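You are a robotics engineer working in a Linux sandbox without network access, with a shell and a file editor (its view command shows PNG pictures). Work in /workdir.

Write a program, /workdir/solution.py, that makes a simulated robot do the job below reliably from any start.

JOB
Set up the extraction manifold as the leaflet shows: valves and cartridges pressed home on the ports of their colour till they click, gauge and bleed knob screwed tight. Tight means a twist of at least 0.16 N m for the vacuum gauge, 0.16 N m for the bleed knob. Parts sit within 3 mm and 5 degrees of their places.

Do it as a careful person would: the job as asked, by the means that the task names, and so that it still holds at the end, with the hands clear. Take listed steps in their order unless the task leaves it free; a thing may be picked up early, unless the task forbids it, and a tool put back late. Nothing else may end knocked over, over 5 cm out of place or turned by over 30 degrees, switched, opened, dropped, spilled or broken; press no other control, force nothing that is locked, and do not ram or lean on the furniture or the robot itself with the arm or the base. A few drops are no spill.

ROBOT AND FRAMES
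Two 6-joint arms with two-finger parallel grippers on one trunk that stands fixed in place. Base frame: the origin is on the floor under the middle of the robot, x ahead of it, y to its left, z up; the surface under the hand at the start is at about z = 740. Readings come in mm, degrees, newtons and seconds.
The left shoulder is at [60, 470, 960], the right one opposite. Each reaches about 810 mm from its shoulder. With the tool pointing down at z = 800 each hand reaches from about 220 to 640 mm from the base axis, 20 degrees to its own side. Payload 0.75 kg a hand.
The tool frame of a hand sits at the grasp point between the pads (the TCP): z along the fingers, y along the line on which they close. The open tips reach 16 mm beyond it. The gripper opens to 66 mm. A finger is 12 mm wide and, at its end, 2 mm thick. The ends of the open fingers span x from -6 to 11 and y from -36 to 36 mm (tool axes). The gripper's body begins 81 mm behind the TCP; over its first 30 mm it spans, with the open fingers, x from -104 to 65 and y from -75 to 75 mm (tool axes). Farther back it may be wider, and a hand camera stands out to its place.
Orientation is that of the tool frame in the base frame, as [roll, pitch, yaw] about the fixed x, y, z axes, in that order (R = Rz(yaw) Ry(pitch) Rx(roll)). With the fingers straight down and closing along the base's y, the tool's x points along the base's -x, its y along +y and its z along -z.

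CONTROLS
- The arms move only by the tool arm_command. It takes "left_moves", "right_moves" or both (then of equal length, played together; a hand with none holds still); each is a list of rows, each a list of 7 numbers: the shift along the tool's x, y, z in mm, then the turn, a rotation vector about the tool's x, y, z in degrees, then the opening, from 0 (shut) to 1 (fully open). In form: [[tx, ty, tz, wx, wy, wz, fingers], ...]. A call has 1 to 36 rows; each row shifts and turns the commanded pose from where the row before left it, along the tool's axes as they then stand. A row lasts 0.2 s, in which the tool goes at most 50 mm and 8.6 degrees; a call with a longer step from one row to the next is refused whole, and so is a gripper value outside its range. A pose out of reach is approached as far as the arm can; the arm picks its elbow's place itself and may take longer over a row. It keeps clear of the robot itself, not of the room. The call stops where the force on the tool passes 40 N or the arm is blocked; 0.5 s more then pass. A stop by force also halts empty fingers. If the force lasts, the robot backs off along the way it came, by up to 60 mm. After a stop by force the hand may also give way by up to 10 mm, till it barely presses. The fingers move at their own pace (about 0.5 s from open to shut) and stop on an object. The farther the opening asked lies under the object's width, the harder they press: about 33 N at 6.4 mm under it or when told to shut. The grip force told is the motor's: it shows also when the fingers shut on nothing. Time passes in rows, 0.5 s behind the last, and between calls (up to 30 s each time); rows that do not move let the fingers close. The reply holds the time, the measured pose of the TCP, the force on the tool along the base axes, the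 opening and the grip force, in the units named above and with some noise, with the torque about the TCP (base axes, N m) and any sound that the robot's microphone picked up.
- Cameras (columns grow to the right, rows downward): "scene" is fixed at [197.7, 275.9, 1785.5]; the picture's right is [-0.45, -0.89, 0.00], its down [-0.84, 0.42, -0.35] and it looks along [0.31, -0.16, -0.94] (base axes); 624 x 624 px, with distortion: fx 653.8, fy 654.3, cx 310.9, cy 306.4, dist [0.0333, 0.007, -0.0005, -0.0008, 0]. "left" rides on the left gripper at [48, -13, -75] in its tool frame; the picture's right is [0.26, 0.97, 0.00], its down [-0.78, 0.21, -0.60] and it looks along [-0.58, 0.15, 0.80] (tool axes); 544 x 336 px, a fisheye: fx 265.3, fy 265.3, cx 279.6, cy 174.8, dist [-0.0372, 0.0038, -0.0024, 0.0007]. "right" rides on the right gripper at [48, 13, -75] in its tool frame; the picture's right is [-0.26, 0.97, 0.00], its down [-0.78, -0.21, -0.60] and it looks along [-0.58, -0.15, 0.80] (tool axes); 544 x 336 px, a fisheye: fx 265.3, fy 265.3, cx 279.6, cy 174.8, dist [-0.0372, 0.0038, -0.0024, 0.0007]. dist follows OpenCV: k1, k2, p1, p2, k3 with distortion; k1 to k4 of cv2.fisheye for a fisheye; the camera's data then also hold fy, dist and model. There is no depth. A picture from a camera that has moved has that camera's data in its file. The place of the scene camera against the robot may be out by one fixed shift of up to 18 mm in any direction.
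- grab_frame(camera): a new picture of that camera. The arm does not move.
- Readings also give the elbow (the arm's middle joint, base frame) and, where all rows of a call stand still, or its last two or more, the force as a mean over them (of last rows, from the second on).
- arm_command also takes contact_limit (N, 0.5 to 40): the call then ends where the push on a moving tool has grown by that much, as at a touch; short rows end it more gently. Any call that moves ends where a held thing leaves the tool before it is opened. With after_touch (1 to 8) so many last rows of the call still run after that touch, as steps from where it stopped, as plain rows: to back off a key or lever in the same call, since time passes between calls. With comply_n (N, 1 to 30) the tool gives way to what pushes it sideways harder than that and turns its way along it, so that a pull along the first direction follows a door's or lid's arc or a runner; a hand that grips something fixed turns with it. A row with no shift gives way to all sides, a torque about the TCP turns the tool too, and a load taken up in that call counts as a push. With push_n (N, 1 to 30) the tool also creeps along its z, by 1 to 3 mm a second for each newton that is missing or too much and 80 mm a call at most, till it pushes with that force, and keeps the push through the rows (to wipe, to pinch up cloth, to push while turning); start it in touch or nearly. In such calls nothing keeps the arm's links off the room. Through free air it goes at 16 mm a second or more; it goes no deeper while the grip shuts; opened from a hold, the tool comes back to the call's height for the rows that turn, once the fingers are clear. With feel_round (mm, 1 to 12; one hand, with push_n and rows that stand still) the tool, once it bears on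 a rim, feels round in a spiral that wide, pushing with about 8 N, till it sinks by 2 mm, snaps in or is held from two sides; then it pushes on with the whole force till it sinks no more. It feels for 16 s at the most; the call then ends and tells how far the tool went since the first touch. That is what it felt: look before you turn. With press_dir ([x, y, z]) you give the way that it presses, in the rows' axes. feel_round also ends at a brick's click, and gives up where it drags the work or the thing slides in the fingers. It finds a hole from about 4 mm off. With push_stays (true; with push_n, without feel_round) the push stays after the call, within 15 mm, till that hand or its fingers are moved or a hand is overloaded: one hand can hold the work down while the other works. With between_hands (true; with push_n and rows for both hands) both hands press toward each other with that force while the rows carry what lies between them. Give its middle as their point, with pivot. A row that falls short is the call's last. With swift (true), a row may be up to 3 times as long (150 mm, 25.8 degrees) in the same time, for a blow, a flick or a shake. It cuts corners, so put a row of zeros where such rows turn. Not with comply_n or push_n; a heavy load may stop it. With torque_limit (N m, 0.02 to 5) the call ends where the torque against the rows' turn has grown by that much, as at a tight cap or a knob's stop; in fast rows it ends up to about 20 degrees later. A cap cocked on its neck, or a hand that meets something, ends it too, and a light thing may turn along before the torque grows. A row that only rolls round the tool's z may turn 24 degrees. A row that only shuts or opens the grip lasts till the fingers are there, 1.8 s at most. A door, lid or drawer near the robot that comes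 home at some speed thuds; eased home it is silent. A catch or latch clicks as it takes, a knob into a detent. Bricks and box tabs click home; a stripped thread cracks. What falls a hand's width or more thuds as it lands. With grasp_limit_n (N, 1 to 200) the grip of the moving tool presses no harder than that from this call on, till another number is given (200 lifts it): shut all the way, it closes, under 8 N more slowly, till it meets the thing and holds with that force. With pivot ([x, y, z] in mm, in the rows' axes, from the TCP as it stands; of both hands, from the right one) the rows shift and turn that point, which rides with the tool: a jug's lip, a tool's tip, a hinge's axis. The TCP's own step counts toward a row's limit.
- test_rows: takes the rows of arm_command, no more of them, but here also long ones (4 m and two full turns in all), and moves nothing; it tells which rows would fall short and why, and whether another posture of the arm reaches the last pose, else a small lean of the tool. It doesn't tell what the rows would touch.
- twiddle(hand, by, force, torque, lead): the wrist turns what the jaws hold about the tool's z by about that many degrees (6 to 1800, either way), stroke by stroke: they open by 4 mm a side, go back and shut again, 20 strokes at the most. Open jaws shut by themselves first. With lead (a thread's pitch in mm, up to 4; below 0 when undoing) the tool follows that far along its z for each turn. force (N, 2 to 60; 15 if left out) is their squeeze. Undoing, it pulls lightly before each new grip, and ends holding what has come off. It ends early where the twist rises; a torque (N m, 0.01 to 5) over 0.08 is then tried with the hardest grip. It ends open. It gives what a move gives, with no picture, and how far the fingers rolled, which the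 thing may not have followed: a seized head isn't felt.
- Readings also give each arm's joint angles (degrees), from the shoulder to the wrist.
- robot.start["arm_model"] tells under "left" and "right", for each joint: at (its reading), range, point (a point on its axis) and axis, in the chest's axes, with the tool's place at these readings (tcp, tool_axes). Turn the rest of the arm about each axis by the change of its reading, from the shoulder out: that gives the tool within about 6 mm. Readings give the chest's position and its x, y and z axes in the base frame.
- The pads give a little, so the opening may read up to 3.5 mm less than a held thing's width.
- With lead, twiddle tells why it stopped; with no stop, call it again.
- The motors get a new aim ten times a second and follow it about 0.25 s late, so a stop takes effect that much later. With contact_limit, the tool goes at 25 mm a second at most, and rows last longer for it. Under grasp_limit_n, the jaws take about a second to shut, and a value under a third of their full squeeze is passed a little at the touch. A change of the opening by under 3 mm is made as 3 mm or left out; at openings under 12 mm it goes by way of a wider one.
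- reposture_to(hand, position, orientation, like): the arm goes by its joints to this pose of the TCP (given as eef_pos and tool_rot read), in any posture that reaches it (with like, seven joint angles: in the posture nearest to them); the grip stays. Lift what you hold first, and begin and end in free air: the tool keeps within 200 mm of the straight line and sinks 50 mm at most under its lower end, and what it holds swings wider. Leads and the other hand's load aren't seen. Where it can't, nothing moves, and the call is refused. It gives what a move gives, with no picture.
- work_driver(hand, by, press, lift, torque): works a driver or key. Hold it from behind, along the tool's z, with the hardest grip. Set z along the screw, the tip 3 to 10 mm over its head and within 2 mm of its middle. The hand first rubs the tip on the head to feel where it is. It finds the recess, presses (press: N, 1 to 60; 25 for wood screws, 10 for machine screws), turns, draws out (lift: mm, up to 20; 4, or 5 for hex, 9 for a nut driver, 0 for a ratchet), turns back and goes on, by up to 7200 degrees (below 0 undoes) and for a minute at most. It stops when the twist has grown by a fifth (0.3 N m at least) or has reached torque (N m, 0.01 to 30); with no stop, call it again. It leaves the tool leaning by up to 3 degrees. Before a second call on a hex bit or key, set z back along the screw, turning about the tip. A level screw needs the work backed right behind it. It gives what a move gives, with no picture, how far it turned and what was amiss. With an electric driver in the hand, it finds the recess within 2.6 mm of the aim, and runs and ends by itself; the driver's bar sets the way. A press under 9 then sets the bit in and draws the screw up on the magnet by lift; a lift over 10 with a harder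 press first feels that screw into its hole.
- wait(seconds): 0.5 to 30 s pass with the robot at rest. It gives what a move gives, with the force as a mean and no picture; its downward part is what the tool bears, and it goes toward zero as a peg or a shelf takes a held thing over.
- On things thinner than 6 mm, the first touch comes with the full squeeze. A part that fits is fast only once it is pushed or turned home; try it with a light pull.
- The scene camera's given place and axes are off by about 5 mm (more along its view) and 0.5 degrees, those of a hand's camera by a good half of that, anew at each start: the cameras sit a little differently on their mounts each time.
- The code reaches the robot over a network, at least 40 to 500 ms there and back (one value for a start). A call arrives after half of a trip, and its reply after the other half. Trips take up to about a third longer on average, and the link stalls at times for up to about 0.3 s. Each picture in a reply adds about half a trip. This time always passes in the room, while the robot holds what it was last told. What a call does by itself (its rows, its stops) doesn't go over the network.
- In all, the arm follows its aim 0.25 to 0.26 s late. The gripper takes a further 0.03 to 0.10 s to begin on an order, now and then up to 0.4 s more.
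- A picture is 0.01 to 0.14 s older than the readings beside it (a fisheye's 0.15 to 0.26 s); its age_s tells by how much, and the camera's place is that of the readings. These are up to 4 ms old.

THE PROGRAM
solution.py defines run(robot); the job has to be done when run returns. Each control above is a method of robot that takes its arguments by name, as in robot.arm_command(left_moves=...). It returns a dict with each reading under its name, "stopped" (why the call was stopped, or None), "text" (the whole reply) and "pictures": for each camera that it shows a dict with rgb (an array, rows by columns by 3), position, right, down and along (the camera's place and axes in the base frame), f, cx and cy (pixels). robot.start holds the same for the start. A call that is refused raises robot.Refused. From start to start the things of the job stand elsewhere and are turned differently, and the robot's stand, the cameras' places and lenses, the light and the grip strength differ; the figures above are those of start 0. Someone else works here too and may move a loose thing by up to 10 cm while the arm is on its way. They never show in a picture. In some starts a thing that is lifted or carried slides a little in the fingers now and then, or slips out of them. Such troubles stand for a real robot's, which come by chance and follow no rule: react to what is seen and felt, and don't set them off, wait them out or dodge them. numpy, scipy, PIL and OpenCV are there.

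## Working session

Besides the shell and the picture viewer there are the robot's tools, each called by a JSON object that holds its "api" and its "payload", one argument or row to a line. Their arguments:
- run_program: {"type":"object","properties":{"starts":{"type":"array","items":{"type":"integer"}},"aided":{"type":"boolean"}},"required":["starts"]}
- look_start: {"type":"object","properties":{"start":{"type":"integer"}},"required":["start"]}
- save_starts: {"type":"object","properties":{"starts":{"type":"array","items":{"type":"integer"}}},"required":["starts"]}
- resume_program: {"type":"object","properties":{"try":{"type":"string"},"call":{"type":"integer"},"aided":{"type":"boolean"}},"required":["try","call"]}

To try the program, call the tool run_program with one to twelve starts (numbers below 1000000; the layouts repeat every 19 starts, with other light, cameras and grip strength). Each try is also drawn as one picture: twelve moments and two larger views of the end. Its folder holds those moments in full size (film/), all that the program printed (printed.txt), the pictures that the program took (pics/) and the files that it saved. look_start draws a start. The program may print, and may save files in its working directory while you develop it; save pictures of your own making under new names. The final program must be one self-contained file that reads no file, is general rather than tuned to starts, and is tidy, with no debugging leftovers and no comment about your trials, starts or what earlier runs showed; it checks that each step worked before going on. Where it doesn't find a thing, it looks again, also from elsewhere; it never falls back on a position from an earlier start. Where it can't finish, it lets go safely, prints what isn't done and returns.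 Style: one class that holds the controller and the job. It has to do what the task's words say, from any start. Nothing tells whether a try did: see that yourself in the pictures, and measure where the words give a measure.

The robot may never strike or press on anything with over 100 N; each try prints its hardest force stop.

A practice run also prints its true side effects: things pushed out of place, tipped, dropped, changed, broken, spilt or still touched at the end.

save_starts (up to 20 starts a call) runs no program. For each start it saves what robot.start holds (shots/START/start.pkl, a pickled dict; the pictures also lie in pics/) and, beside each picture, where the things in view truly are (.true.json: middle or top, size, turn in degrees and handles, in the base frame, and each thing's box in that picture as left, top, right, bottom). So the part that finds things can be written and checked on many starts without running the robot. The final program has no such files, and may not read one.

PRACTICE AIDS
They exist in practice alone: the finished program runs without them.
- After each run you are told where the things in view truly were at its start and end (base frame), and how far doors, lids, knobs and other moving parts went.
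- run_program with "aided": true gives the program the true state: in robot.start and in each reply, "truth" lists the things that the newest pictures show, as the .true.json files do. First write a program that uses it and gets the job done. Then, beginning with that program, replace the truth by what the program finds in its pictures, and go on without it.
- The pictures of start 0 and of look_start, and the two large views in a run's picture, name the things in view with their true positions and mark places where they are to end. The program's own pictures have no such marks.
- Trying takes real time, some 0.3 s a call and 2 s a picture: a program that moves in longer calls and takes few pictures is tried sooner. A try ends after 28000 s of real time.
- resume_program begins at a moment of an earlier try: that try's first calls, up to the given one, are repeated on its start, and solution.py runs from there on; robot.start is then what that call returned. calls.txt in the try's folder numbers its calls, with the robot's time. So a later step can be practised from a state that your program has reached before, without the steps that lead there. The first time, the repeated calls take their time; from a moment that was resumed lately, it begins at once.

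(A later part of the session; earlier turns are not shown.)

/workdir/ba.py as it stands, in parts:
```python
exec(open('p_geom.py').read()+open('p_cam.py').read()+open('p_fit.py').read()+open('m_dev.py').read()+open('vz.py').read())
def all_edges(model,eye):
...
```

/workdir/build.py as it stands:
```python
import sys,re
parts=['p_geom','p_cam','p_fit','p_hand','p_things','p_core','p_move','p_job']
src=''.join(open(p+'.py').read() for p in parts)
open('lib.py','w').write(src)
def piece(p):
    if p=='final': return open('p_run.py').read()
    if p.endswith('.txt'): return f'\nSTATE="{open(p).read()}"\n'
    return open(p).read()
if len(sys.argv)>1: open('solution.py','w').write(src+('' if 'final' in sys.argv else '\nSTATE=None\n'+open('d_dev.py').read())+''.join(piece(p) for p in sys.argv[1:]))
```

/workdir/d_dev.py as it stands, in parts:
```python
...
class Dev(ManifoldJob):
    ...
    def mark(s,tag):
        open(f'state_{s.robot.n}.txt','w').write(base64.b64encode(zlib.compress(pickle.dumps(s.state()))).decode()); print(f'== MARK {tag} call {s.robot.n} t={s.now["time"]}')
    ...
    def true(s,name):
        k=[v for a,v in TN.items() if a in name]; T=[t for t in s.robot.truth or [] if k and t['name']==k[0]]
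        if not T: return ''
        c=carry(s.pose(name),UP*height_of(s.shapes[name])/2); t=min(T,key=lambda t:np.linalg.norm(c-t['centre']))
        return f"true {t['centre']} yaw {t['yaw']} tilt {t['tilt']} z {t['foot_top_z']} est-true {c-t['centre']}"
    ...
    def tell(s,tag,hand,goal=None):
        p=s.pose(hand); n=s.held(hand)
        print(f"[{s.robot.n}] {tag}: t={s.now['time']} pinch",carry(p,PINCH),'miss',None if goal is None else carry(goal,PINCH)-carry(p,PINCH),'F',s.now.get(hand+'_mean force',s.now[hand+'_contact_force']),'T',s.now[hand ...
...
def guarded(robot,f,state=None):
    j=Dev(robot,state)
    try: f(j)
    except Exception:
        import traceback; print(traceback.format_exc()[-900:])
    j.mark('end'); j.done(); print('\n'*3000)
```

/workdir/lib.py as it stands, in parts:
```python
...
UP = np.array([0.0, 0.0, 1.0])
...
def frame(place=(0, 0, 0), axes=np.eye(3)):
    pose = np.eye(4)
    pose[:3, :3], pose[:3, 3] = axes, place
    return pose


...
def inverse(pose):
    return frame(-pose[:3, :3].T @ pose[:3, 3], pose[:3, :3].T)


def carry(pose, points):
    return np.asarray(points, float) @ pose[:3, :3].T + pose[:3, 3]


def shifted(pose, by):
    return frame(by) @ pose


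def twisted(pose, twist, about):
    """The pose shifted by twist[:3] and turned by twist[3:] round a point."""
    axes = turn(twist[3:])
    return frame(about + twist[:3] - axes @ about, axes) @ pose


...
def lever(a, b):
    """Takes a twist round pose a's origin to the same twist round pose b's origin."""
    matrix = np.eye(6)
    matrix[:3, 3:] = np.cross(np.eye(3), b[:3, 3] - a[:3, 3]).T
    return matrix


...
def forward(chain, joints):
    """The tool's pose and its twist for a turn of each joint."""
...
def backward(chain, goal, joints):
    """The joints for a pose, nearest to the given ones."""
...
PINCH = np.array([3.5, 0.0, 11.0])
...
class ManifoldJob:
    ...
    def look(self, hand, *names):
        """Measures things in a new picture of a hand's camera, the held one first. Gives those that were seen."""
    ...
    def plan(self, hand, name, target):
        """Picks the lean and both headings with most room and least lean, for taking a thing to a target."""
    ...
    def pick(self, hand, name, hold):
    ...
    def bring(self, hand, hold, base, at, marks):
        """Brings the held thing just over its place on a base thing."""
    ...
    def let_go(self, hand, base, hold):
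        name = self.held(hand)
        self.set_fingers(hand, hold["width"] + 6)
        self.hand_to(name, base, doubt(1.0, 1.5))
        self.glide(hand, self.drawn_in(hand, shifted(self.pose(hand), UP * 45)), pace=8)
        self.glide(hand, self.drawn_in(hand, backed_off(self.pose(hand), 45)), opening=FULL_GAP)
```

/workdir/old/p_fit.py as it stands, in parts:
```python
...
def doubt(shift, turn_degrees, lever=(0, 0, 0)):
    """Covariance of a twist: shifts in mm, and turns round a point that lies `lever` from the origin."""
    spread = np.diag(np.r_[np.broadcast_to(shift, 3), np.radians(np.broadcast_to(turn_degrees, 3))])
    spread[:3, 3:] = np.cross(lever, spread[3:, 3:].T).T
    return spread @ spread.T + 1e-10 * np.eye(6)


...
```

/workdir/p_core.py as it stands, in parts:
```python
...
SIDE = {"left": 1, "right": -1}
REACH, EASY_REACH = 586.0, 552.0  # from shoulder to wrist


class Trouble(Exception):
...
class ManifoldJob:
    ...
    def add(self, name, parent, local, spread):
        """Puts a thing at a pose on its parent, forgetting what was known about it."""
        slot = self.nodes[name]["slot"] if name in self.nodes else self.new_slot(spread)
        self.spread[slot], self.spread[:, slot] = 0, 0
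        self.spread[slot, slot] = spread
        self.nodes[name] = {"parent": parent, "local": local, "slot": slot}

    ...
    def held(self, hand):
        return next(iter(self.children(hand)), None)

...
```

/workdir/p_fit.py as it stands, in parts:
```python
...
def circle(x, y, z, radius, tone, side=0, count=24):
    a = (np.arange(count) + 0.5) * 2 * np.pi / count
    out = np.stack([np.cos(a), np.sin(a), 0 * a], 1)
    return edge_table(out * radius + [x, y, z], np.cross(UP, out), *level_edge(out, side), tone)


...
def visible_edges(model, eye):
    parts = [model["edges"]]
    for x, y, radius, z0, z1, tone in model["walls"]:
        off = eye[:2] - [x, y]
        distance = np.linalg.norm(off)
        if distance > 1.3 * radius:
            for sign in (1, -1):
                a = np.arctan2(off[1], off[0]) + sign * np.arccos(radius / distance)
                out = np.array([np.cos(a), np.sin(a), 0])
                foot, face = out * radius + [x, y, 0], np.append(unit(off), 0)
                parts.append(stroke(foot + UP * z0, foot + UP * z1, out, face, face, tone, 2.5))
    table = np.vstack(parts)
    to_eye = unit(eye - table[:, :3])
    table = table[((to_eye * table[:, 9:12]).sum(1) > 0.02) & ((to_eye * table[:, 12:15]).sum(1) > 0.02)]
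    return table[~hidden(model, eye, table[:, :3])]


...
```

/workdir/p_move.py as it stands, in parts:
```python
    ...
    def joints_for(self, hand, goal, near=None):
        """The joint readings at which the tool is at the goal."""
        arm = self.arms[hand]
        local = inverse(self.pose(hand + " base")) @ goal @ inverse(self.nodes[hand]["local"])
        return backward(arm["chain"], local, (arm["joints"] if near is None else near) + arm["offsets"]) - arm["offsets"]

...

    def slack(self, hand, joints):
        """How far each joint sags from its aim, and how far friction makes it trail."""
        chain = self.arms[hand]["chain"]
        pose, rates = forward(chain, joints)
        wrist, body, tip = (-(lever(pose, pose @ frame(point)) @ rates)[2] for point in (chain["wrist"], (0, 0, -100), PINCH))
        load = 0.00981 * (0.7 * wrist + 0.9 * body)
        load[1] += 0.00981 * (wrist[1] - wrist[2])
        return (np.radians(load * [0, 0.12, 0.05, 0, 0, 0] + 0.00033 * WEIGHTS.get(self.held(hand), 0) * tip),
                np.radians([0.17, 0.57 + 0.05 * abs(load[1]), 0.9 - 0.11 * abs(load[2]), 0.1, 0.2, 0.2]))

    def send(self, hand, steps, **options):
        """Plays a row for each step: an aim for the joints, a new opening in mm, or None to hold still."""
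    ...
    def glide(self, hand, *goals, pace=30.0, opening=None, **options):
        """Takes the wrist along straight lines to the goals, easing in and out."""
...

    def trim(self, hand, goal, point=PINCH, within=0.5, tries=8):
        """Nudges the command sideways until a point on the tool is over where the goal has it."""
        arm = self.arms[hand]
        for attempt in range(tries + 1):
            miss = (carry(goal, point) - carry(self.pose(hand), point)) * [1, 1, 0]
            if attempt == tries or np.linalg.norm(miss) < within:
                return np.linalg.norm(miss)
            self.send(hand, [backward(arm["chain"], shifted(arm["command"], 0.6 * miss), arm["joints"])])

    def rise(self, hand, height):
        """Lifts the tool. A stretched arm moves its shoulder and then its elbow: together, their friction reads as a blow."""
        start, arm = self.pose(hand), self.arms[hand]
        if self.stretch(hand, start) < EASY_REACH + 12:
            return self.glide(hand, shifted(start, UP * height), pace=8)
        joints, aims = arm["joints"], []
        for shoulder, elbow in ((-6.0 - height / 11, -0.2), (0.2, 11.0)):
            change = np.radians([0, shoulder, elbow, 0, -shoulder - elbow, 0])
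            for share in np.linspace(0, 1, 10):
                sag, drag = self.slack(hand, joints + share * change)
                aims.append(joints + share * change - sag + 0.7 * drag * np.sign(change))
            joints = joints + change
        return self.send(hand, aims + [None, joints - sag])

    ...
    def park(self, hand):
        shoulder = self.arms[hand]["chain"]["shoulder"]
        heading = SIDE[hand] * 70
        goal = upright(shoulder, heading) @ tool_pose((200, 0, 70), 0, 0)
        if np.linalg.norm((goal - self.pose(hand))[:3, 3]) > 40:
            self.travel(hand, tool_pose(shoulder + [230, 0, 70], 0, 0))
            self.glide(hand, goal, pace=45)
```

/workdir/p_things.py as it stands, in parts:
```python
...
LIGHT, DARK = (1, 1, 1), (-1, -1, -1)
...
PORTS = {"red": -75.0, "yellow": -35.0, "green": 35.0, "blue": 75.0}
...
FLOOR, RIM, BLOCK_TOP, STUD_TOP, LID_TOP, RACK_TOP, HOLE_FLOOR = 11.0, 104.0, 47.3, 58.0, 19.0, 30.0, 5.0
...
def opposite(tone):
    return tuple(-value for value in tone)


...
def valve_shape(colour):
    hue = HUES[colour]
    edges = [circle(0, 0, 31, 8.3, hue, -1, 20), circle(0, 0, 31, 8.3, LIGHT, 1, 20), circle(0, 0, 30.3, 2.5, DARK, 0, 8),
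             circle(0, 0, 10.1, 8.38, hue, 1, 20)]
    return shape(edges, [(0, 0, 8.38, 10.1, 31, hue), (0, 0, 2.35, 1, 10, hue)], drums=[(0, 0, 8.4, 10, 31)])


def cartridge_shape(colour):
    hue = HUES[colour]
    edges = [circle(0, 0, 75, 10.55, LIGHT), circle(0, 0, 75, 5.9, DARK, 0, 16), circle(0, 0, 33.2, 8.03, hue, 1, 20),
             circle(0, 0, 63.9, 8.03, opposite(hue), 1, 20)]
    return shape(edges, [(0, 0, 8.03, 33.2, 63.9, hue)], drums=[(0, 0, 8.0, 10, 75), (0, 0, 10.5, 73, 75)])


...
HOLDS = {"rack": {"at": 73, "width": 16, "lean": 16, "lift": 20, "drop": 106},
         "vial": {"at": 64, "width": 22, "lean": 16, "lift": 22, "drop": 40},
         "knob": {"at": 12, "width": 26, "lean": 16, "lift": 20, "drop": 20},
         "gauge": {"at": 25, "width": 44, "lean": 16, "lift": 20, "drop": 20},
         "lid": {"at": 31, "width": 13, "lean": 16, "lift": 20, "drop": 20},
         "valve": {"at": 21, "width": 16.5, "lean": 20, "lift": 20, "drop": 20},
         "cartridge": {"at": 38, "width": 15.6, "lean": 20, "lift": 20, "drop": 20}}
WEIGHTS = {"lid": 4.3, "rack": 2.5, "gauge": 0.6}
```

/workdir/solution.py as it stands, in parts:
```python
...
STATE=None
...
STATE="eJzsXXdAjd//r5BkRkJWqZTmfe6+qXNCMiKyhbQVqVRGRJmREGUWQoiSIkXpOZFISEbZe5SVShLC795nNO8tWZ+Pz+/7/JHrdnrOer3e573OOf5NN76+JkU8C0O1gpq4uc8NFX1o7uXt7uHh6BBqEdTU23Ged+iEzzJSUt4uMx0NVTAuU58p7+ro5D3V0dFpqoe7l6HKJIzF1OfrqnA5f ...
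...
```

View /workdir/v/a.png

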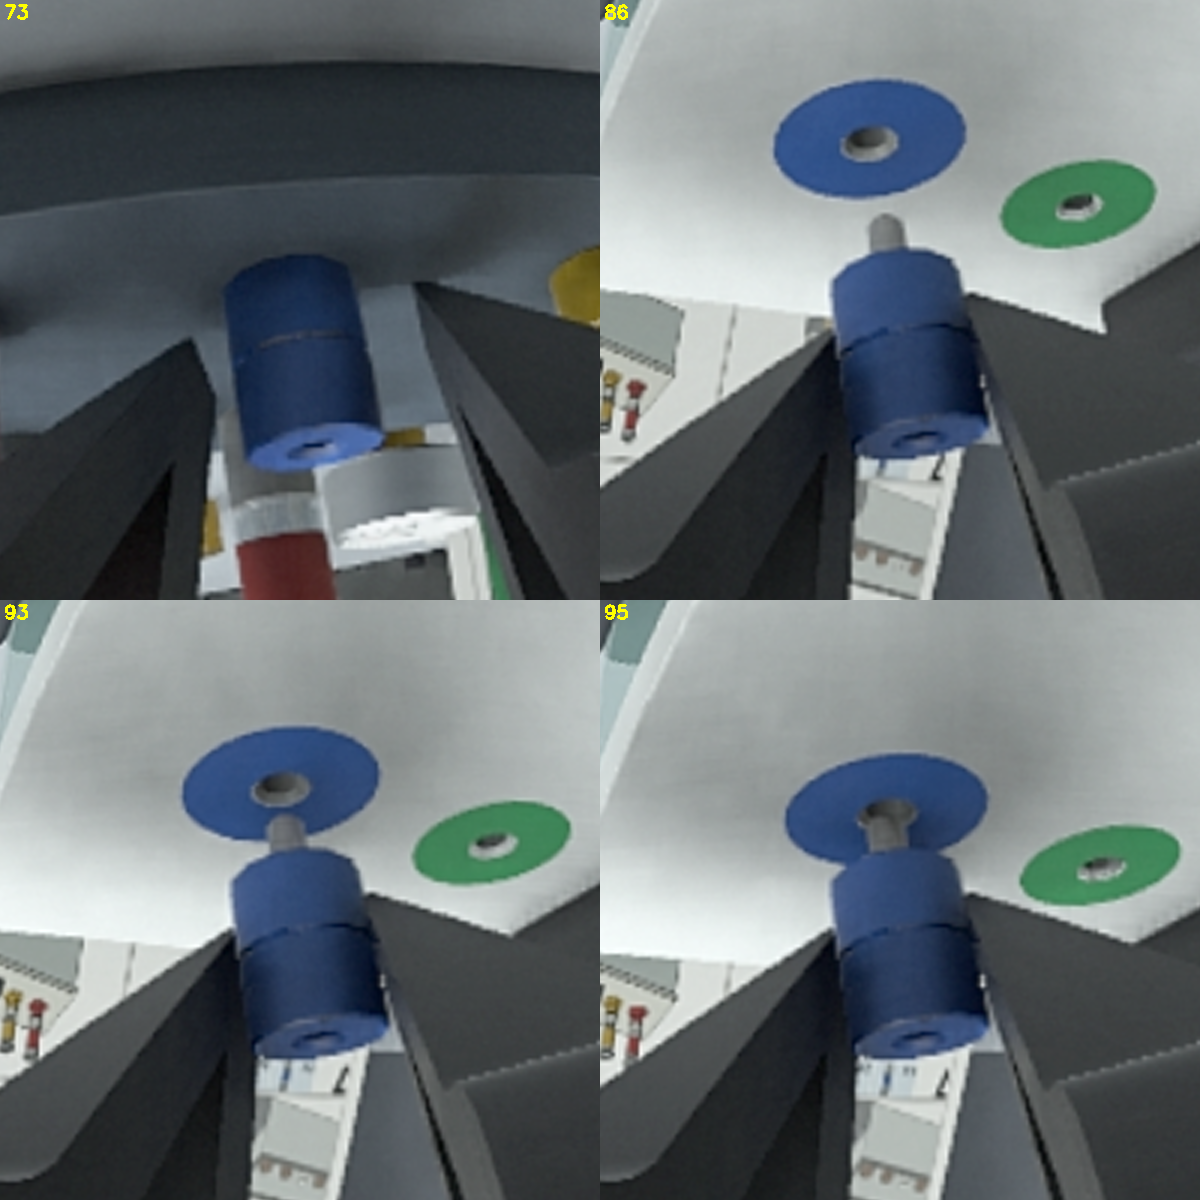

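```bash
cd /workdir && python3 - <<'E'
s=open('p_things.py').read()
s=s.replace("[(0, 0, 8.38, 10.1, 31, hue), (0, 0, 2.35, 1, 10, hue)]","[(0, 0, 8.38, 10.1, 31, hue)]")
open('p_things.py','w').write(s)
s=open('p_move.py').read()
s=s.replace('''    def slack(self, hand, joints):
        """How far each joint sags from its aim, and how far friction makes it trail."""''','''    def slack(self, hand, joints, push=0.0):
        """How far each joint sags from its aim while the tool pushes down so hard, and how far friction makes it trail."""''')
s=s.replace("0.00033 * WEIGHTS.get(self.held(hand), 0) * tip),","0.001 * GIVE * (WEIGHTS.get(self.held(hand), 0) - push) * tip),")
old=s[s.index("    def trim("):s.index("    def rise(")]
new='''    def creep(self, hand, point, by):
        """Moves a point on the tool a few mm by shoulder and wrist alone; the elbow's friction would spoil it."""
        arm = self.arms[hand]
        chain, joints = arm["chain"], arm["joints"]
        aim = backward(chain, arm["command"], joints)
        if by[2]:
            pose, rates = forward(chain, joints)
            way = (lever(pose, pose @ frame(point)) @ rates)[:3, 1]
            sag, drag = self.slack(hand, joints)
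            aim[1] = joints[1] + by[2] / way[2] - sag[1] + drag[1] * np.sign(by[2] / way[2])
            by = by - way * by[2] / way[2]
        pose = forward(chain, aim)[0]
        wrist = carry(pose, chain["wrist"])
        out = carry(pose, point) - wrist
        swing = np.cross(out, by - UP * (by @ out) / out[2]) / (out @ out)
        aim = backward(chain, twisted(pose, np.r_[0, 0, 0, swing], wrist), aim)
        roll = np.radians([0, 0, 0, 0, 0, 2])  # small steps are only followed while some joint is on the move
        return self.send(hand, [aim + roll, aim - roll, aim])

    def trim(self, hand, goal, point=PINCH, within=0.5, tries=6):
        """Nudges the tool sideways until a point on it is over where the goal has it."""
        for attempt in range(tries + 1):
            miss = (carry(goal, point) - carry(self.pose(hand), point)) * [1, 1, 0]
            if attempt == tries or np.linalg.norm(miss) < within:
                return np.linalg.norm(miss)
            self.creep(hand, point, 0.8 * miss)

    def press(self, hand, goal, push):
        """Leans down on what keeps the tool from the goal, with all joints loaded so that the push is straight."""
        arm = self.arms[hand]
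        joints = self.joints_for(hand, goal)
        sag, drag = self.slack(hand, joints, push)
        before = backward(arm["chain"], arm["command"], joints)
        aim = joints - sag + drag * np.clip((self.slack(hand, joints)[0] - sag) / np.radians(0.1), -1, 1)
        return self.send(hand, list(np.linspace(before, aim, 5)[1:]) + [None])

'''
s=s.replace(old,new)
open('p_move.py','w').write(s)
s=open('p_core.py').read()
s=s.replace("# from shoulder to wrist\n","# from shoulder to wrist\nGIVE = np.array([0, 0.23, 0.15, 0.4, 0.4, 0])  # degrees that a joint yields to 1 N m\n")
open('p_core.py','w').write(s)
E
cat > x12.py <<'E'
def job(j):
    j.park('left'); h='right'
    n='blue valve'; at=(PORTS['blue'],0,LID_TOP)
    hold=j.plan(h,n,j.pose('lid')@frame(at)); j.pick(h,n,hold); j.tell('picked',h); j.mark('picked')
    hold['drop']=12
    goal=j.bring(h,hold,'lid',at,['lid']); j.mark('brought')
    def show(tag,look=True):
        if look: j.look(h,'lid')
        p=inverse(j.pose('lid'))@j.pose(n); j.tell(tag,h); print('   in lid',p[:3,3]-at,'tilt',np.degrees(p[:2,2]))
    tip=j.nodes[n]['local'][:3,3]
    j.glide(h,goal(4),pace=4); j.look(h,'lid'); j.trim(h,goal(4),tip,within=.5); show('trim'); j.mark('over')
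    for z in (0.5,-3,-6,-9,-12):
        by=carry(goal(z),tip)-carry(j.pose(h),tip); by[2]=max(by[2],-5)
        j.creep(h,tip,by); show(f'z{z}')
    j.mark('in')
def run(robot): guarded(robot,job,STATE)
E
ls runs/017_start0; python3 build.py runs/017_start0/state_63.txt x12.py
```

```text
calls.txt
film
film.png
log.pkl
pics
printed.txt
solution.py
state_39.txt
state_43.txt
state_63.txt
state_83.txt
state_87.txt
```

{"api": "resume_program", "payload": {
  "try": "017_start0",
  "call": 63,
  "aided": true
}}

```text
start 0: the program ran to its end; ended at 176 s after 35 calls; force stops 0; side effects: sp valve blue is still touched; picture: runs/023_start0/film.png
truly, at the start (base frame, mm): vial rack middle [391.0, 325.0, 781.0], turned -103.0 degrees; amber vial middle [555.0, 358.0, 782.0], turned -115.0 degrees; amber vial middle [536.0, 317.0, 782.0], turned -115.0 degrees; amber vial middle [517.0, 275.0, 782.0], turned -115.0 degrees; amber vial middle [497.0, 233.0, 782.0], turned -115.0 degrees; manifold lid middle [739.0, 365.0, 760.0], turned -97.0 degrees; flow valve middle [463.0, -269.0, 764.0], turned -110.0 degrees; flow valve middle [495.0, -183.0, 764.0], turned -110.0 degrees; flow valve middle [447.0, -312.0, 764.0], turned -110.0 degrees; flow valve middle [479.0, -226.0, 764.0], turned -110.0 degrees; extraction cartridge middle [526.0, -243.0, 786.0], turned -110.0 degrees; extraction cartridge middle [494.0, -329.0, 787.0], turned -110.0 degrees; extraction cartridge middle [542.0, -200.0, 786.0], turned -110.0 degrees; extraction cartridge middle [510.0, -286.0, 787.0], turned -110.0 degrees; vacuum gauge middle [613.0, -227.0, 757.0], turned -79.0 degrees; bleed knob middle [661.0, -311.0, 750.0], turned -106.0 degrees
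truly, at the end (base frame, mm): vial rack middle [391.0, 325.0, 781.0], turned -103.0 degrees; amber vial middle [555.0, 358.0, 782.0], turned -115.0 degrees; amber vial middle [536.0, 317.0, 782.0], turned -115.0 degrees; amber vial middle [517.0, 275.0, 782.0], turned -115.0 degrees; amber vial middle [497.0, 233.0, 782.0], turned -115.0 degrees; manifold lid middle [536.0, 69.0, 858.0], turned -90.0 degrees; flow valve middle [494.0, -183.0, 764.0], turned -110.0 degrees; flow valve middle [536.0, -6.0, 869.0], turned -66.0 degrees; extraction cartridge middle [494.0, -329.0, 787.0], turned -110.0 degrees; extraction cartridge middle [541.0, -200.0, 786.0], turned -110.0 degrees; extraction cartridge middle [510.0, -286.0, 787.0], turned -110.0 degrees; vacuum gauge middle [613.0, -227.0, 757.0], turned -79.0 degrees; bleed knob middle [661.0, -311.0, 750.0], turned -106.0 degrees; glass vacuum tank middle [535.0, 40.0, 792.0], turned -90.0 degrees; leaflet middle [819.0, -20.0, 873.0], turned -96.0 degrees; cartridge block middle [494.0, -256.0, 749.0], turned -110.0 degrees
```

```bash
cd /workdir && grep -v '^$' runs/023_start0/printed.txt | cut -c1-220
```

```text
plan blue valve {'at': 21.0, 'width': 16.5, 'lean': 40.0, 'lift': 20.0, 'drop': 20.0, 'from': 110.1, 'to': 45.0, 'score': 7.6}
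  [67] right tray: ok 0.98/640/s1 [ 6.3 -7.2  1.3] [-0.5 -0.8 -1. ] 
  [69] right tray: ok 0.97/524/s2 [1.  0.8 1. ] [-0.  -0.2  0. ] 
  [71] right tray: ok 0.91/369/s1 [-0.4  0.2 -0.3] [ 0. -0. -0.] 
  [73] right tray: ok 0.94/273/s1 [0.5 0.2 0.4] [-0. -0.  0.] 
  [79] right blue valve: ok 0.84/21/s1 0.92/23/s0 [-0.4 -0.2 -0.2] [ 0.1 -0.2  0. ] true [479.0, -226.0, 765.0] yaw -110.0 tilt 0 z [749.0, 780.0] est-true [ 2.7  4.5 -1.1]
  [81] right blue valve: ok 0.83/20/s0 0.96/23/s0 [-0.1 -0.   0. ] [ 0. -0.  0.] true [479.0, -226.0, 785.0] yaw -110.0 tilt 0 z [769.0, 800.0] est-true [ 2.6  4.6 -0.6]
[81] picked: t=151.8 pinch [ 481.8 -221.2  790.4] miss None F [1.0, -0.2, -0.7] T [0.13, 0.11, 0.04] gap 16.0 33.0
== MARK picked call 81 t=151.8
  [83] right blue valve: ok 0.92/22/s0 [-0.1 -0.1 -0. ] [ 0. -0.  0.] true [521.0, -21.0, 943.0] yaw -65.0 tilt 1 z [927.0, 958.0] est-true [ 2.1  4.7 -0.1]
  [83] right lid: ok 0.91/230/s0 [ 0.  -0.1  0.8] [ 0.   0.1 -0.1] 
  [85] right blue valve: ok 0.92/22/s0 [-0.1 -0.  -0. ] [ 0.1 -0.   0. ] true [536.0, -5.0, 885.0] yaw -66.0 tilt 1 z [869.0, 901.0] est-true [ 2.6  4.4 -0.5]
  [85] right lid: ok 0.87/177/s1 [-0.3 -0.3 -0.3] [ 0.  0. -0.] 
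== MARK brought call 85 t=161.7
  [87] right blue valve: ok 0.92/22/s0 [-0.1 -0.  -0. ] [0.1 0.  0. ] true [536.0, -6.0, 875.0] yaw -66.0 tilt 1 z [860.0, 891.0] est-true [1.8 4.7 0.3]
  [87] right lid: ok 0.87/154/s1 [-0.1  0.   0.3] [ 0.  0. -0.] 
  [88] right blue valve: ok 0.88/21/s0 0.92/23/s0 [-0. -0.  0.] [ 0. -0.  0.] true [536.0, -6.0, 876.0] yaw -66.0 tilt 1 z [860.0, 891.0] est-true [ 1.8  4.6 -0.7]
  [88] right lid: ok 0.87/157/s0 [-0.  -0.   0.1] [0. 0. 0.] 
[88] trim: t=164.8 pinch [538.2  -0.8 881.2] miss None F [0.2, 0.2, -1.3] T [0.02, -0.08, 0.0] gap 16.0 33.1
   in lid [-0.3 -0.2  3.4] tilt [0.  0.2]
== MARK over call 88 t=164.8
  [90] right blue valve: ok 0.83/20/s0 0.83/20/s0 [-0.  0. -0.] [ 0. -0.  0.] true [536.0, -5.0, 873.0] yaw -65.0 tilt 1 z [857.0, 889.0] est-true [ 2.   3.9 -0.5]
  [90] right lid: ok 0.86/142/s0 [-0.1 -0.  -0.1] [-0.  0.  0.] 
[90] z0.5: t=167.7 pinch [538.5  -0.5 878.6] miss None F [-0.6, -0.2, 3.7] T [-0.25, 0.16, 0.02] gap 16.0 33.2
   in lid [-0.6  0.2  0.8] tilt [-0.1 -0.1]
  [92] right blue valve: ok 0.71/17/s0 0.71/17/s0 [-0. -0.  0.] [ 0. -0.  0.] true [536.0, -6.0, 871.0] yaw -65.0 tilt 1 z [855.0, 886.0] est-true [ 2.5  4.6 -0.5]
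  [92] right lid: ok 0.85/128/s0 [ 0.1 -0.1  0.1] [-0.  0. -0.] 
[92] z-3: t=169.8 pinch [538.7  -0.7 876.4] miss None F [-0.8, -0.8, 4.1] T [-0.04, -0.02, 0.05] gap 16.0 32.6
   in lid [-0.3  0.4 -1.4] tilt [-0.2 -0.1]
  [94] right blue valve: ok 0.75/18/s0 0.71/17/s0 [-0. -0.  0.] [ 0. -0.  0.] true [536.0, -5.0, 870.0] yaw -66.0 tilt 1 z [854.0, 886.0] est-true [ 2.4  3.8 -0.2]
  [94] right lid: ok 0.85/128/s0 [-0.1 -0.1 -0.1] [-0.  0.  0.] 
[94] z-6: t=171.9 pinch [538.8  -0.6 875.8] miss None F [-4.8, -5.3, 4.1] T [0.11, -0.08, 0.0] gap 16.0 32.7
   in lid [-0.5  0.5 -2. ] tilt [-0.2 -0.2]
  [96] right blue valve: ok 0.67/16/s0 0.67/16/s0 [-0.  0.  0.] [ 0. -0.  0.] true [536.0, -5.0, 869.0] yaw -65.0 tilt 1 z [854.0, 885.0] est-true [2.6 3.9 0.2]
  [96] right lid: ok 0.86/129/s1 [0.1 0.1 0.2] [0. 0. 0.] 
[96] z-9: t=173.9 pinch [538.9  -0.5 875.1] miss None F [2.2, 3.2, 7.4] T [-0.29, 0.24, 0.0] gap 16.0 33.3
   in lid [-0.6  0.6 -2.8] tilt [ 0.  -0.2]
  [98] right blue valve: ok 0.71/17/s0 0.71/17/s0 [-0.  0.  0.] [ 0. -0.  0.] true [536.0, -6.0, 869.0] yaw -66.0 tilt 1 z [853.0, 885.0] est-true [ 2.3  4.7 -0.3]
  [98] right lid: ok 0.88/132/s1 [-0.1 -0.1 -0.1] [-0.  0.  0.] 
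[98] z-12: t=176.0 pinch [538.8  -0.7 874.8] miss None F [-3.0, -3.4, 4.4] T [0.1, 0.0, 0.02] gap 16.0 33.3
   in lid [-0.4  0.5 -3. ] tilt [-0.  -0.1]
== MARK in call 98 t=176.0
== MARK end call 98 t=176.0
```

```bash
cd /workdir && cat > x13.py <<'E'
def job(j):
    h='right'; n='blue valve'; at=(PORTS['blue'],0,LID_TOP); arm=j.arms[h]
    def show(tag,look=True):
        if look: j.look(h,'lid')
        p=inverse(j.pose('lid'))@j.pose(n); j.tell(tag,h); print('   in lid',p[:3,3]-at,'tilt',np.degrees(p[:2,2]),'aim-q',np.degrees(backward(arm['chain'],arm['command'],arm['joints'])-arm['joints']))
    p0=j.pose(h)
    for f in (4,7,10,13,16,20,24,28):
        g=p0.copy(); g[2,3]=j.pose(h)[2,3]-1
        st=j.press(h,g,f); show(f'F{f}')
        if st or 'click' in j.heard: break
    j.mark('in')
def run(robot): guarded(robot,job,STATE)
E
python3 build.py runs/023_start0/state_98.txt x13.py
```

```text
(no output)
```

{"api": "resume_program", "payload": {
  "try": "023_start0",
  "call": 98,
  "aided": true
}}

```text
start 0: the program ran to its end; ended at 196 s after 16 calls; force stops 0; side effects: sp valve blue is still touched; picture: runs/024_start0/film.png
truly, at the start (base frame, mm): vial rack middle [391.0, 325.0, 781.0], turned -103.0 degrees; amber vial middle [555.0, 358.0, 782.0], turned -115.0 degrees; amber vial middle [536.0, 317.0, 782.0], turned -115.0 degrees; amber vial middle [517.0, 275.0, 782.0], turned -115.0 degrees; amber vial middle [497.0, 233.0, 782.0], turned -115.0 degrees; manifold lid middle [739.0, 365.0, 760.0], turned -97.0 degrees; flow valve middle [463.0, -269.0, 764.0], turned -110.0 degrees; flow valve middle [495.0, -183.0, 764.0], turned -110.0 degrees; flow valve middle [447.0, -312.0, 764.0], turned -110.0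 degrees; flow valve middle [479.0, -226.0, 764.0], turned -110.0 degrees; extraction cartridge middle [526.0, -243.0, 786.0], turned -110.0 degrees; extraction cartridge middle [494.0, -329.0, 787.0], turned -110.0 degrees; extraction cartridge middle [542.0, -200.0, 786.0], turned -110.0 degrees; extraction cartridge middle [510.0, -286.0, 787.0], turned -110.0 degrees; vacuum gauge middle [613.0, -227.0, 757.0], turned -79.0 degrees; bleed knob middle [661.0, -311.0, 750.0], turned -106.0 degrees
truly, at the end (base frame, mm): vial rack middle [391.0, 325.0, 781.0], turned -103.0 degrees; amber vial middle [555.0, 358.0, 782.0], turned -115.0 degrees; amber vial middle [536.0, 317.0, 782.0], turned -115.0 degrees; amber vial middle [517.0, 275.0, 782.0], turned -115.0 degrees; amber vial middle [497.0, 233.0, 782.0], turned -115.0 degrees; manifold lid middle [536.0, 69.0, 858.0], turned -90.0 degrees; flow valve middle [494.0, -183.0, 764.0], turned -110.0 degrees; flow valve middle [536.0, -6.0, 862.0], turned -65.0 degrees; extraction cartridge middle [494.0, -329.0, 787.0], turned -110.0 degrees; extraction cartridge middle [541.0, -200.0, 786.0], turned -110.0 degrees; extraction cartridge middle [510.0, -286.0, 787.0], turned -110.0 degrees; vacuum gauge middle [613.0, -227.0, 757.0], turned -79.0 degrees; bleed knob middle [661.0, -311.0, 750.0], turned -106.0 degrees; glass vacuum tank middle [535.0, 40.0, 792.0], turned -90.0 degrees; cartridge block middle [494.0, -256.0, 749.0], turned -110.0 degrees; leaflet middle [819.0, -20.0, 873.0], turned -96.0 degrees
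```

```bash
cd /workdir && grep -v '^$' runs/024_start0/printed.txt | cut -c1-220
```

```text
  [100] right blue valve: ok 0.71/17/s0 0.71/17/s0 [0. 0. 0.] [ 0. -0.  0.] true [536.0, -5.0, 869.0] yaw -66.0 tilt 1 z [853.0, 885.0] est-true [ 2.4  3.8 -0.2]
  [100] right lid: ok 0.87/130/s0 [-0.   0.   0.1] [-0.  0.  0.] 
[100] F4: t=178.2 pinch [538.8  -0.6 874.7] miss None F [0.0, 0.0, 9.3] T [-0.15, 0.21, 0.02] gap 16.0 33.0
   in lid [-0.4  0.5 -3.1] tilt [-0.1 -0.2] aim-q [-0.1  0.4  0.3  0.4  0.4 -0.3]
  [102] right blue valve: ok 0.67/16/s0 0.67/16/s0 [0. 0. 0.] [ 0. -0.  0.] true [536.0, -5.0, 869.0] yaw -66.0 tilt 1 z [853.0, 884.0] est-true [ 2.5  3.7 -0.5]
  [102] right lid: ok 0.85/123/s1 [ 0.1 -0.1  0.1] [ 0.  0. -0.] 
[102] F7: t=180.7 pinch [538.8  -0.6 874.3] miss None F [-7.8, -7.3, 10.3] T [0.3, -0.24, -0.01] gap 16.0 32.8
   in lid [-0.5  0.5 -3.5] tilt [-0.1 -0.3] aim-q [-0.1  0.9  0.4  0.4  0.6 -0.3]
  [104] right blue valve: ok 0.67/16/s0 0.67/16/s0 [-0. -0.  0.] [0. 0. 0.] true [536.0, -5.0, 868.0] yaw -66.0 tilt 1 z [852.0, 884.0] est-true [ 2.4  3.6 -0.3]
  [104] right lid: ok 0.85/118/s0 [ 0.  -0.1  0. ] [-0.  0.  0.] 
[104] F10: t=183.2 pinch [538.7  -0.7 873.6] miss None F [4.1, 4.8, 12.7] T [-0.12, 0.07, -0.01] gap 16.0 33.2
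   in lid [-0.4  0.4 -4.2] tilt [-0.  -0.2] aim-q [-0.   1.4  0.6  0.1  0.7 -0.2]
  [106] right blue valve: ok 0.67/16/s0 0.67/16/s0 [-0. -0.  0.] [-0. -0.  0.] true [536.0, -5.0, 867.0] yaw -66.0 tilt 1 z [852.0, 883.0] est-true [2.2 3.9 0. ]
  [106] right lid: ok 0.84/114/s1 [-0.2  0.1 -0.1] [-0.  0.  0.] 
[106] F13: t=185.6 pinch [538.8  -0.6 873. ] miss None F [-4.3, -5.4, 15.0] T [0.35, -0.24, 0.01] gap 16.0 33.1
   in lid [-0.5  0.5 -4.8] tilt [-0.  -0.2] aim-q [-0.1  1.8  0.8  0.2  0.9 -0.3]
  [108] right blue valve: ok 0.75/18/s0 0.75/18/s0 [-0. -0.  0.] [-0.  0.  0.] true [536.0, -5.0, 867.0] yaw -66.0 tilt 1 z [851.0, 883.0] est-true [ 2.3  3.8 -0.4]
  [108] right lid: ok 0.82/111/s0 [-0.1  0.  -0. ] [-0.  0. -0.] 
[108] F16: t=188.1 pinch [538.8  -0.6 872.6] miss None F [3.5, 2.9, 19.4] T [-0.12, 0.2, -0.05] gap 16.0 33.0
   in lid [-0.4  0.5 -5.3] tilt [-0.1 -0.2] aim-q [-0.1  2.3  1.   0.5  1.  -0.5]
  [110] right blue valve: ok 0.67/16/s0 0.71/17/s0 [-0. -0.  0.] [-0.  0.  0.] true [536.0, -5.0, 866.0] yaw -66.0 tilt 1 z [851.0, 882.0] est-true [2.4 3.6 0.2]
  [110] right lid: ok 0.85/112/s0 [ 0.1 -0.1  0. ] [-0. -0. -0.] 
[110] F20: t=190.5 pinch [538.7  -0.7 872.1] miss None F [4.5, 3.9, 22.3] T [-0.05, 0.15, -0.01] gap 16.0 32.6
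   in lid [-0.4  0.5 -5.7] tilt [-0.1 -0.3] aim-q [-0.1  3.   1.2  0.5  1.3 -0.4]
   [111] t=193.0 stopped=None ['heard: snap']
  [112] right blue valve: FAIL 0.29/7/s0 0.50/12/s0 [0. 0. 0.] [0. 0. 0.] true [536.0, -6.0, 862.0] yaw -65.0 tilt 0 z [847.0, 878.0] est-true [ 2.   4.2 -0.1]
  [112] right lid: ok 0.81/92/s0 [-0.1 -0.1 -0. ] [-0. -0. -0.] 
[112] F24: t=193.0 pinch [538.5  -1.  867.8] miss None F [3.8, 3.0, 24.7] T [0.1, -0.06, -0.01] gap 16.0 33.1
   in lid [ -0.    0.2 -10. ] tilt [-0.3  0. ] aim-q [-0.   3.2  1.5  0.2  1.4 -0.2]
  [114] right blue valve: ok 0.00/0/s0 0.88/14/s0 [0.3 0.3 1.3] [ 0.6 -0.6  0. ] true [536.0, -6.0, 862.0] yaw -65.0 tilt 0 z [847.0, 878.0] est-true [2.3 4.2 0.1]
  [114] right lid: ok 0.82/90/s1 [-0.  -0.3 -0.1] [-0. -0. -0.] 
[114] F28: t=195.4 pinch [538.6  -1.1 866.9] miss None F [6.1, 5.4, 32.8] T [-0.06, 0.23, -0.08] gap 16.0 33.1
   in lid [-0.4  0.6 -9.7] tilt [ 0.5 -0.8] aim-q [-0.   4.2  1.5  0.4  1.8 -0.5]
== MARK in call 114 t=195.4
== MARK end call 114 t=195.4
```

```bash
cd /workdir && python3 - <<'E'
s=open('p_things.py').read()
s=s.replace("[circle(0, 0, 31, 8.3, hue, -1, 20), circle(0, 0, 31, 8.3, LIGHT, 1, 20)","[circle(0, 0, 31, 8.3, hue, -1, 32), circle(0, 0, 31, 8.3, LIGHT, 1, 32)").replace("circle(0, 0, 10.1, 8.38, hue, 1, 20)","circle(0, 0, 10.1, 8.38, hue, 1, 32)")
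s=s.replace("circle(0, 0, 33.2, 8.03, hue, 1, 20)","circle(0, 0, 33.2, 8.03, hue, 1, 32)").replace("opposite(hue), 1, 20)","opposite(hue), 1, 32)")
s=s.replace('"cartridge": {"at": 38, "width": 15.6','"cartridge": {"at": 30, "width": 16')
open('p_things.py','w').write(s)
s=open('p_fit.py').read()
s=s.replace("out, face, face, tone, 2.5))","out, face, face, tone, 2.0))")
open('p_fit.py','w').write(s)
E
cat > x14.py <<'E'
def job(j):
    h='right'; v='blue valve'; n='blue cartridge'; arm=j.arms[h]; at=(0,0,31)
    g=j.pose(h); j.glide(h,shifted(g,UP*1),pace=4); j.tell('unloaded',h)
    j.let_go(h,'lid',HOLDS['valve']); j.add(v,'lid',frame((75,0,9)),doubt(.2,.3)); j.look(h,'lid',v); print(j.true(v))
    def show(tag,look=True):
        if look: j.look(h,'lid',v)
        p=inverse(j.pose(v))@j.pose(n); j.tell(tag,h); print('   in valve',p[:3,3]-at,'tilt',np.degrees(p[:2,2]))
    hold=j.plan(h,n,j.pose(v)@frame(at)); j.pick(h,n,hold); j.tell('picked',h); j.mark('picked')
    hold['drop']=12
    goal=j.bring(h,hold,v,at,['lid',v]); j.mark('brought')
    tip=j.nodes[n]['local'][:3,3]
    j.glide(h,goal(4),pace=4); j.look(h,'lid',v); j.trim(h,goal(4),tip,within=.5); show('trim'); j.mark('over')
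    for z in (0.5,-3,-6,-9,-12):
        by=carry(goal(z),tip)-carry(j.pose(h),tip); by[2]=max(by[2],-5)
        j.creep(h,tip,by); show(f'z{z}')
    j.mark('in')
    j.creep(h,tip,UP*.1); show('unloaded')
    j.let_go(h,v,hold); j.look(h,'lid',v,n); print(j.true(n))
def run(robot): guarded(robot,job,STATE)
E
python3 build.py runs/024_start0/state_114.txt x14.py
```

```text
(no output)
```

{"api": "resume_program", "payload": {
  "try": "024_start0",
  "call": 114,
  "aided": true
}}

```text
start 0: the program ran to its end; ended at 269 s after 42 calls; force stops 0; side effects: none; picture: runs/025_start0/film.png
truly, at the start (base frame, mm): vial rack middle [391.0, 325.0, 781.0], turned -103.0 degrees; amber vial middle [555.0, 358.0, 782.0], turned -115.0 degrees; amber vial middle [536.0, 317.0, 782.0], turned -115.0 degrees; amber vial middle [517.0, 275.0, 782.0], turned -115.0 degrees; amber vial middle [497.0, 233.0, 782.0], turned -115.0 degrees; manifold lid middle [739.0, 365.0, 760.0], turned -97.0 degrees; flow valve middle [463.0, -269.0, 764.0], turned -110.0 degrees; flow valve middle [495.0, -183.0, 764.0], turned -110.0 degrees; flow valve middle [447.0, -312.0, 764.0], turned -110.0 degrees; flow valve middle [479.0, -226.0, 764.0], turned -110.0 degrees; extraction cartridge middle [526.0, -243.0, 786.0], turned -110.0 degrees; extraction cartridge middle [494.0, -329.0, 787.0], turned -110.0 degrees; extraction cartridge middle [542.0, -200.0, 786.0], turned -110.0 degrees; extraction cartridge middle [510.0, -286.0, 787.0], turned -110.0 degrees; vacuum gauge middle [613.0, -227.0, 757.0], turned -79.0 degrees; bleed knob middle [661.0, -311.0, 750.0], turned -106.0 degrees
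truly, at the end (base frame, mm): vial rack middle [391.0, 325.0, 781.0], turned -103.0 degrees; amber vial middle [555.0, 358.0, 782.0], turned -115.0 degrees; amber vial middle [536.0, 317.0, 782.0], turned -115.0 degrees; amber vial middle [517.0, 275.0, 782.0], turned -115.0 degrees; amber vial middle [497.0, 233.0, 782.0], turned -115.0 degrees; manifold lid middle [535.0, 69.0, 858.0], turned -90.0 degrees; flow valve middle [463.0, -269.0, 765.0], turned -110.0 degrees; flow valve middle [494.0, -183.0, 764.0], turned -110.0 degrees; flow valve middle [447.0, -312.0, 765.0], turned -110.0 degrees; flow valve middle [536.0, -6.0, 863.0], turned -65.0 degrees; extraction cartridge middle [526.0, -243.0, 787.0], turned -110.0 degrees; extraction cartridge middle [494.0, -329.0, 787.0], turned -110.0 degrees; extraction cartridge middle [541.0, -200.0, 787.0], turned -110.0 degrees; extraction cartridge middle [601.0, -61.0, 749.0], turned -172.0 degrees; glass vacuum tank middle [535.0, 40.0, 792.0], turned -90.0 degrees; leaflet middle [819.0, -20.0, 873.0], turned -96.0 degrees
```

```bash
cd /workdir && grep -v '^$' runs/025_start0/printed.txt | cut -c1-200
```

```text
[115] unloaded: t=197.8 pinch [537.4  -0.6 868.2] miss None F [-8.6, -7.3, -2.6] T [0.15, -0.23, -0.03] gap 16.0 33.1
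  [119] right lid: ok 0.85/188/s1 [-0.7  0.1 -0.2] [ 0.   0.1 -0. ] 
  [119] right blue valve: ok 0.73/40/s0 [0.1 0.  0. ] [-0.  0.  0.] 
true [535.0, -6.0, 863.0] yaw -65.0 tilt 0 z [847.0, 878.0] est-true [ 3.   4.1 -1.1]
plan blue cartridge {'at': 30.0, 'width': 16.0, 'lean': 40.0, 'lift': 20.0, 'drop': 20.0, 'from': 89.8, 'to': 45.0, 'score': 9.9}
  [121] right tray: ok 0.95/494/s0 [ 0.7 -0.3  0.1] [-0.  -0.2  0. ] 
  [123] right tray: ok 0.95/479/s0 [-0.1 -0.1 -0.2] [-0.   0.   0.1] 
  [125] right tray: ok 0.94/461/s2 [ 0.6 -0.1  0.2] [-0.  -0.1  0. ] 
  [127] right tray: ok 0.87/269/s0 [-0.4 -0.  -0.1] [-0.   0.1 -0. ] 
  [130] right blue cartridge: ok 0.81/30/s1 0.74/26/s0 [-0.3 -0.1  0.4] [ 0.2 -0.1 -0. ] true [510.0, -286.0, 787.0] yaw -110.0 tilt 0 z [749.0, 824.0] est-true [ 3.   4.2 -0.3]
  [132] right blue cartridge: ok 0.68/25/s0 0.68/25/s0 [-0.1  0.   0. ] [-0.1 -0.   0. ] true [509.0, -287.0, 803.0] yaw -110.0 tilt 0 z [766.0, 841.0] est-true [3.3 4.3 0.4]
[132] picked: t=230.3 pinch [ 512.4 -282.7  795.8] miss None F [3.5, 3.0, -2.0] T [-0.25, 0.02, -0.17] gap 14.7 32.8
== MARK picked call 132 t=230.3
  [134] right blue cartridge: ok 0.81/30/s0 0.86/30/s0 [-0. -0. -0.] [-0.  -0.1  0. ] true [519.0, -21.0, 986.0] yaw -45.0 tilt 1 z [948.0, 1024.0] est-true [2.  3.1 0.2]
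  [134] right lid: ok 0.87/188/s0 [-0.6 -0.3  0. ] [ 0.   0.1 -0.1] 
  [134] right blue valve: ok 0.80/41/s0 [ 0.1 -0.   0. ] [0.  0.1 0. ] 
  [136] right blue cartridge: ok 0.83/30/s0 0.86/30/s0 [-0. -0. -0.] [-0. -0.  0.] true [536.0, -4.0, 926.0] yaw -45.0 tilt 1 z [888.0, 963.0] est-true [ 2.2  4.3 -0. ]
  [136] right lid: ok 0.86/195/s1 [-0.4  0.2  0. ] [ 0.  -0.  -0.1] 
  [136] right blue valve: FAIL 0.58/42/s0 [0. 0. 0.] [0. 0. 0.] true [535.0, -6.0, 863.0] yaw -65.0 tilt 0 z [847.0, 878.0] est-true [ 3.   3.9 -1. ]
== MARK brought call 136 t=240.9
  [138] right blue cartridge: ok 0.83/30/s0 0.86/30/s0 [-0. -0.  0.] [-0. -0.  0.] true [536.0, -7.0, 917.0] yaw -45.0 tilt 1 z [879.0, 954.0] est-true [ 2.7  4.3 -0.1]
  [138] right lid: ok 0.89/194/s0 [-0.1  0.1  0.1] [ 0. -0.  0.] 
  [138] right blue valve: FAIL 0.49/37/s0 [0. 0. 0.] [0. 0. 0.] true [535.0, -6.0, 863.0] yaw -65.0 tilt 0 z [847.0, 878.0] est-true [ 3.   3.9 -1. ]
  [140] right blue cartridge: ok 0.86/30/s0 0.86/30/s0 [-0. -0.  0.] [-0. -0.  0.] true [535.0, -5.0, 917.0] yaw -44.0 tilt 1 z [879.0, 955.0] est-true [2.8 3.3 0.5]
  [140] right lid: ok 0.89/195/s1 [0.  0.1 0.1] [ 0.1 -0.  -0.1] 
  [140] right blue valve: FAIL 0.51/38/s0 [0. 0. 0.] [0. 0. 0.] true [535.0, -6.0, 863.0] yaw -65.0 tilt 0 z [847.0, 878.0] est-true [ 2.9  3.9 -1. ]
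[140] trim: t=246.1 pinch [538.   -1.6 910. ] miss None F [4.5, 4.5, -0.2] T [-0.1, 0.07, 0.0] gap 14.7 33.2
   in valve [-0.3 -0.4  2.5] tilt [ 0.1 -0. ]
== MARK over call 140 t=246.1
  [142] right blue cartridge: ok 0.86/30/s0 0.86/30/s0 [-0. -0. -0.] [-0.  0.  0.] true [536.0, -7.0, 916.0] yaw -45.0 tilt 1 z [878.0, 953.0] est-true [ 2.7  3.5 -0.1]
  [142] right lid: ok 0.88/192/s1 [-0.1 -0.1 -0.1] [-0.1  0.   0. ] 
  [142] right blue valve: FAIL 0.47/35/s0 [0. 0. 0.] [0. 0. 0.] true [535.0, -6.0, 863.0] yaw -65.0 tilt 0 z [847.0, 878.0] est-true [ 2.9  3.9 -1. ]
[142] z0.5: t=248.3 pinch [538.8  -3.4 908.5] miss None F [-10.8, -11.0, -0.8] T [0.2, -0.16, 0.03] gap 14.7 32.9
   in valve [1.7 0.4 1. ] tilt [-0.3  0.1]
  [144] right blue cartridge: ok 0.86/30/s0 0.86/30/s0 [-0. -0.  0.] [-0. -0.  0.] true [535.0, -5.0, 915.0] yaw -44.0 tilt 1 z [877.0, 953.0] est-true [3.1 3.9 0.4]
  [144] right lid: ok 0.91/197/s3 [-0.   0.5  0.2] [ 0. -0.  0.] 
  [144] right blue valve: FAIL 0.51/37/s1 [0. 0. 0.] [0. 0. 0.] true [535.0, -5.0, 863.0] yaw -65.0 tilt 0 z [847.0, 878.0] est-true [ 2.9  3.  -1. ]
[144] z-3: t=250.4 pinch [538.2  -1.4 907.7] miss None F [-6.9, -7.5, 1.1] T [-0.08, -0.03, 0.02] gap 14.7 33.4
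   in valve [-0.4 -0.2  0.2] tilt [0.  0.1]
  [146] right blue cartridge: ok 0.86/30/s0 0.86/30/s0 [-0. -0.  0.] [-0. -0.  0.] true [536.0, -5.0, 914.0] yaw -45.0 tilt 1 z [877.0, 952.0] est-true [2.5 3.6 0.6]
  [146] right lid: ok 0.89/193/s1 [0.2 0.1 0. ] [-0.  -0.   0.1] 
  [146] right blue valve: FAIL 0.44/31/s0 [0. 0. 0.] [0. 0. 0.] true [535.0, -5.0, 863.0] yaw -65.0 tilt 0 z [847.0, 878.0] est-true [ 2.9  3.  -1. ]
[146] z-6: t=252.6 pinch [538.4  -1.4 907. ] miss None F [-5.9, -6.4, 2.6] T [-0.11, 0.07, -0.01] gap 14.7 33.0
   in valve [-0.5  0.1 -0.5] tilt [ 0.1 -0.2]
  [148] right blue cartridge: ok 0.86/30/s0 0.86/30/s0 [-0. -0. -0.] [-0. -0.  0.] true [536.0, -5.0, 914.0] yaw -45.0 tilt 1 z [877.0, 952.0] est-true [2.5 3.7 0.6]
  [148] right lid: ok 0.90/194/s2 [0.3 0.3 0.2] [ 0. -0. -0.] 
  [148] right blue valve: FAIL 0.44/31/s1 [0. 0. 0.] [0. 0. 0.] true [535.0, -5.0, 863.0] yaw -65.0 tilt 0 z [847.0, 878.0] est-true [ 3.  3. -1.]
[148] z-9: t=254.8 pinch [538.4  -1.3 906.9] miss None F [-4.4, -4.6, 2.5] T [-0.05, 0.1, 0.0] gap 14.7 32.9
   in valve [-0.5  0.1 -0.6] tilt [ 0.2 -0.1]
  [150] right blue cartridge: ok 0.86/30/s0 0.86/30/s0 [-0.  0.  0.] [0. 0. 0.] true [536.0, -4.0, 914.0] yaw -45.0 tilt 1 z [877.0, 952.0] est-true [2.5 2.9 0.1]
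  [150] right lid: ok 0.88/192/s1 [-0.   0.2 -0. ] [-0.   0.   0.1] 
  [150] right blue valve: FAIL 0.50/35/s0 [0. 0. 0.] [0. 0. 0.] true [536.0, -5.0, 863.0] yaw -65.0 tilt 1 z [847.0, 878.0] est-true [ 2.   3.1 -1. ]
[150] z-12: t=257.0 pinch [538.6  -1.2 906.6] miss None F [-0.8, -1.0, 3.5] T [-0.22, 0.25, 0.02] gap 14.7 33.2
   in valve [-0.6  0.2 -0.9] tilt [ 0.2 -0.2]
== MARK in call 150 t=257.0
  [152] right blue cartridge: ok 0.86/30/s0 0.86/30/s0 [-0.  0.  0.] [0. 0. 0.] true [536.0, -5.0, 914.0] yaw -45.0 tilt 1 z [876.0, 952.0] est-true [ 2.1  3.1 -0.1]
  [152] right lid: ok 0.88/192/s4 [-0.2 -0.3 -0.3] [-0.   0.   0.1] 
  [152] right blue valve: FAIL 0.46/32/s0 [0. 0. 0.] [0. 0. 0.] true [535.0, -5.0, 863.0] yaw -65.0 tilt 0 z [847.0, 878.0] est-true [ 3.  3. -1.]
[152] unloaded: t=259.2 pinch [538.4  -1.6 906.7] miss None F [0.3, 1.1, -4.8] T [0.23, -0.22, -0.02] gap 14.7 33.5
   in valve [-0.2 -0.1 -0.8] tilt [ 0.  -0.1]
  [156] right lid: ok 0.88/133/s2 [ 1.1 -0.2  0.2] [-0.  -0.2  0. ] 
  [156] right blue valve: FAIL None [0. 0. 0.] [0. 0. 0.] true [536.0, -6.0, 863.0] yaw -65.0 tilt 0 z [847.0, 878.0] est-true [ 1.8  4.  -1. ]
  [156] right blue cartridge: FAIL 0.12/12/s0 [0. 0. 0.] [0. 0. 0.] true [601.0, -61.0, 749.0] yaw -172.0 tilt 88 z [733.0, 765.0] est-true [-62.8  59.6 166.5]
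true [601.0, -61.0, 749.0] yaw -172.0 tilt 88 z [733.0, 765.0] est-true [-62.8  59.6 166.5]
== MARK end call 156 t=268.0
```

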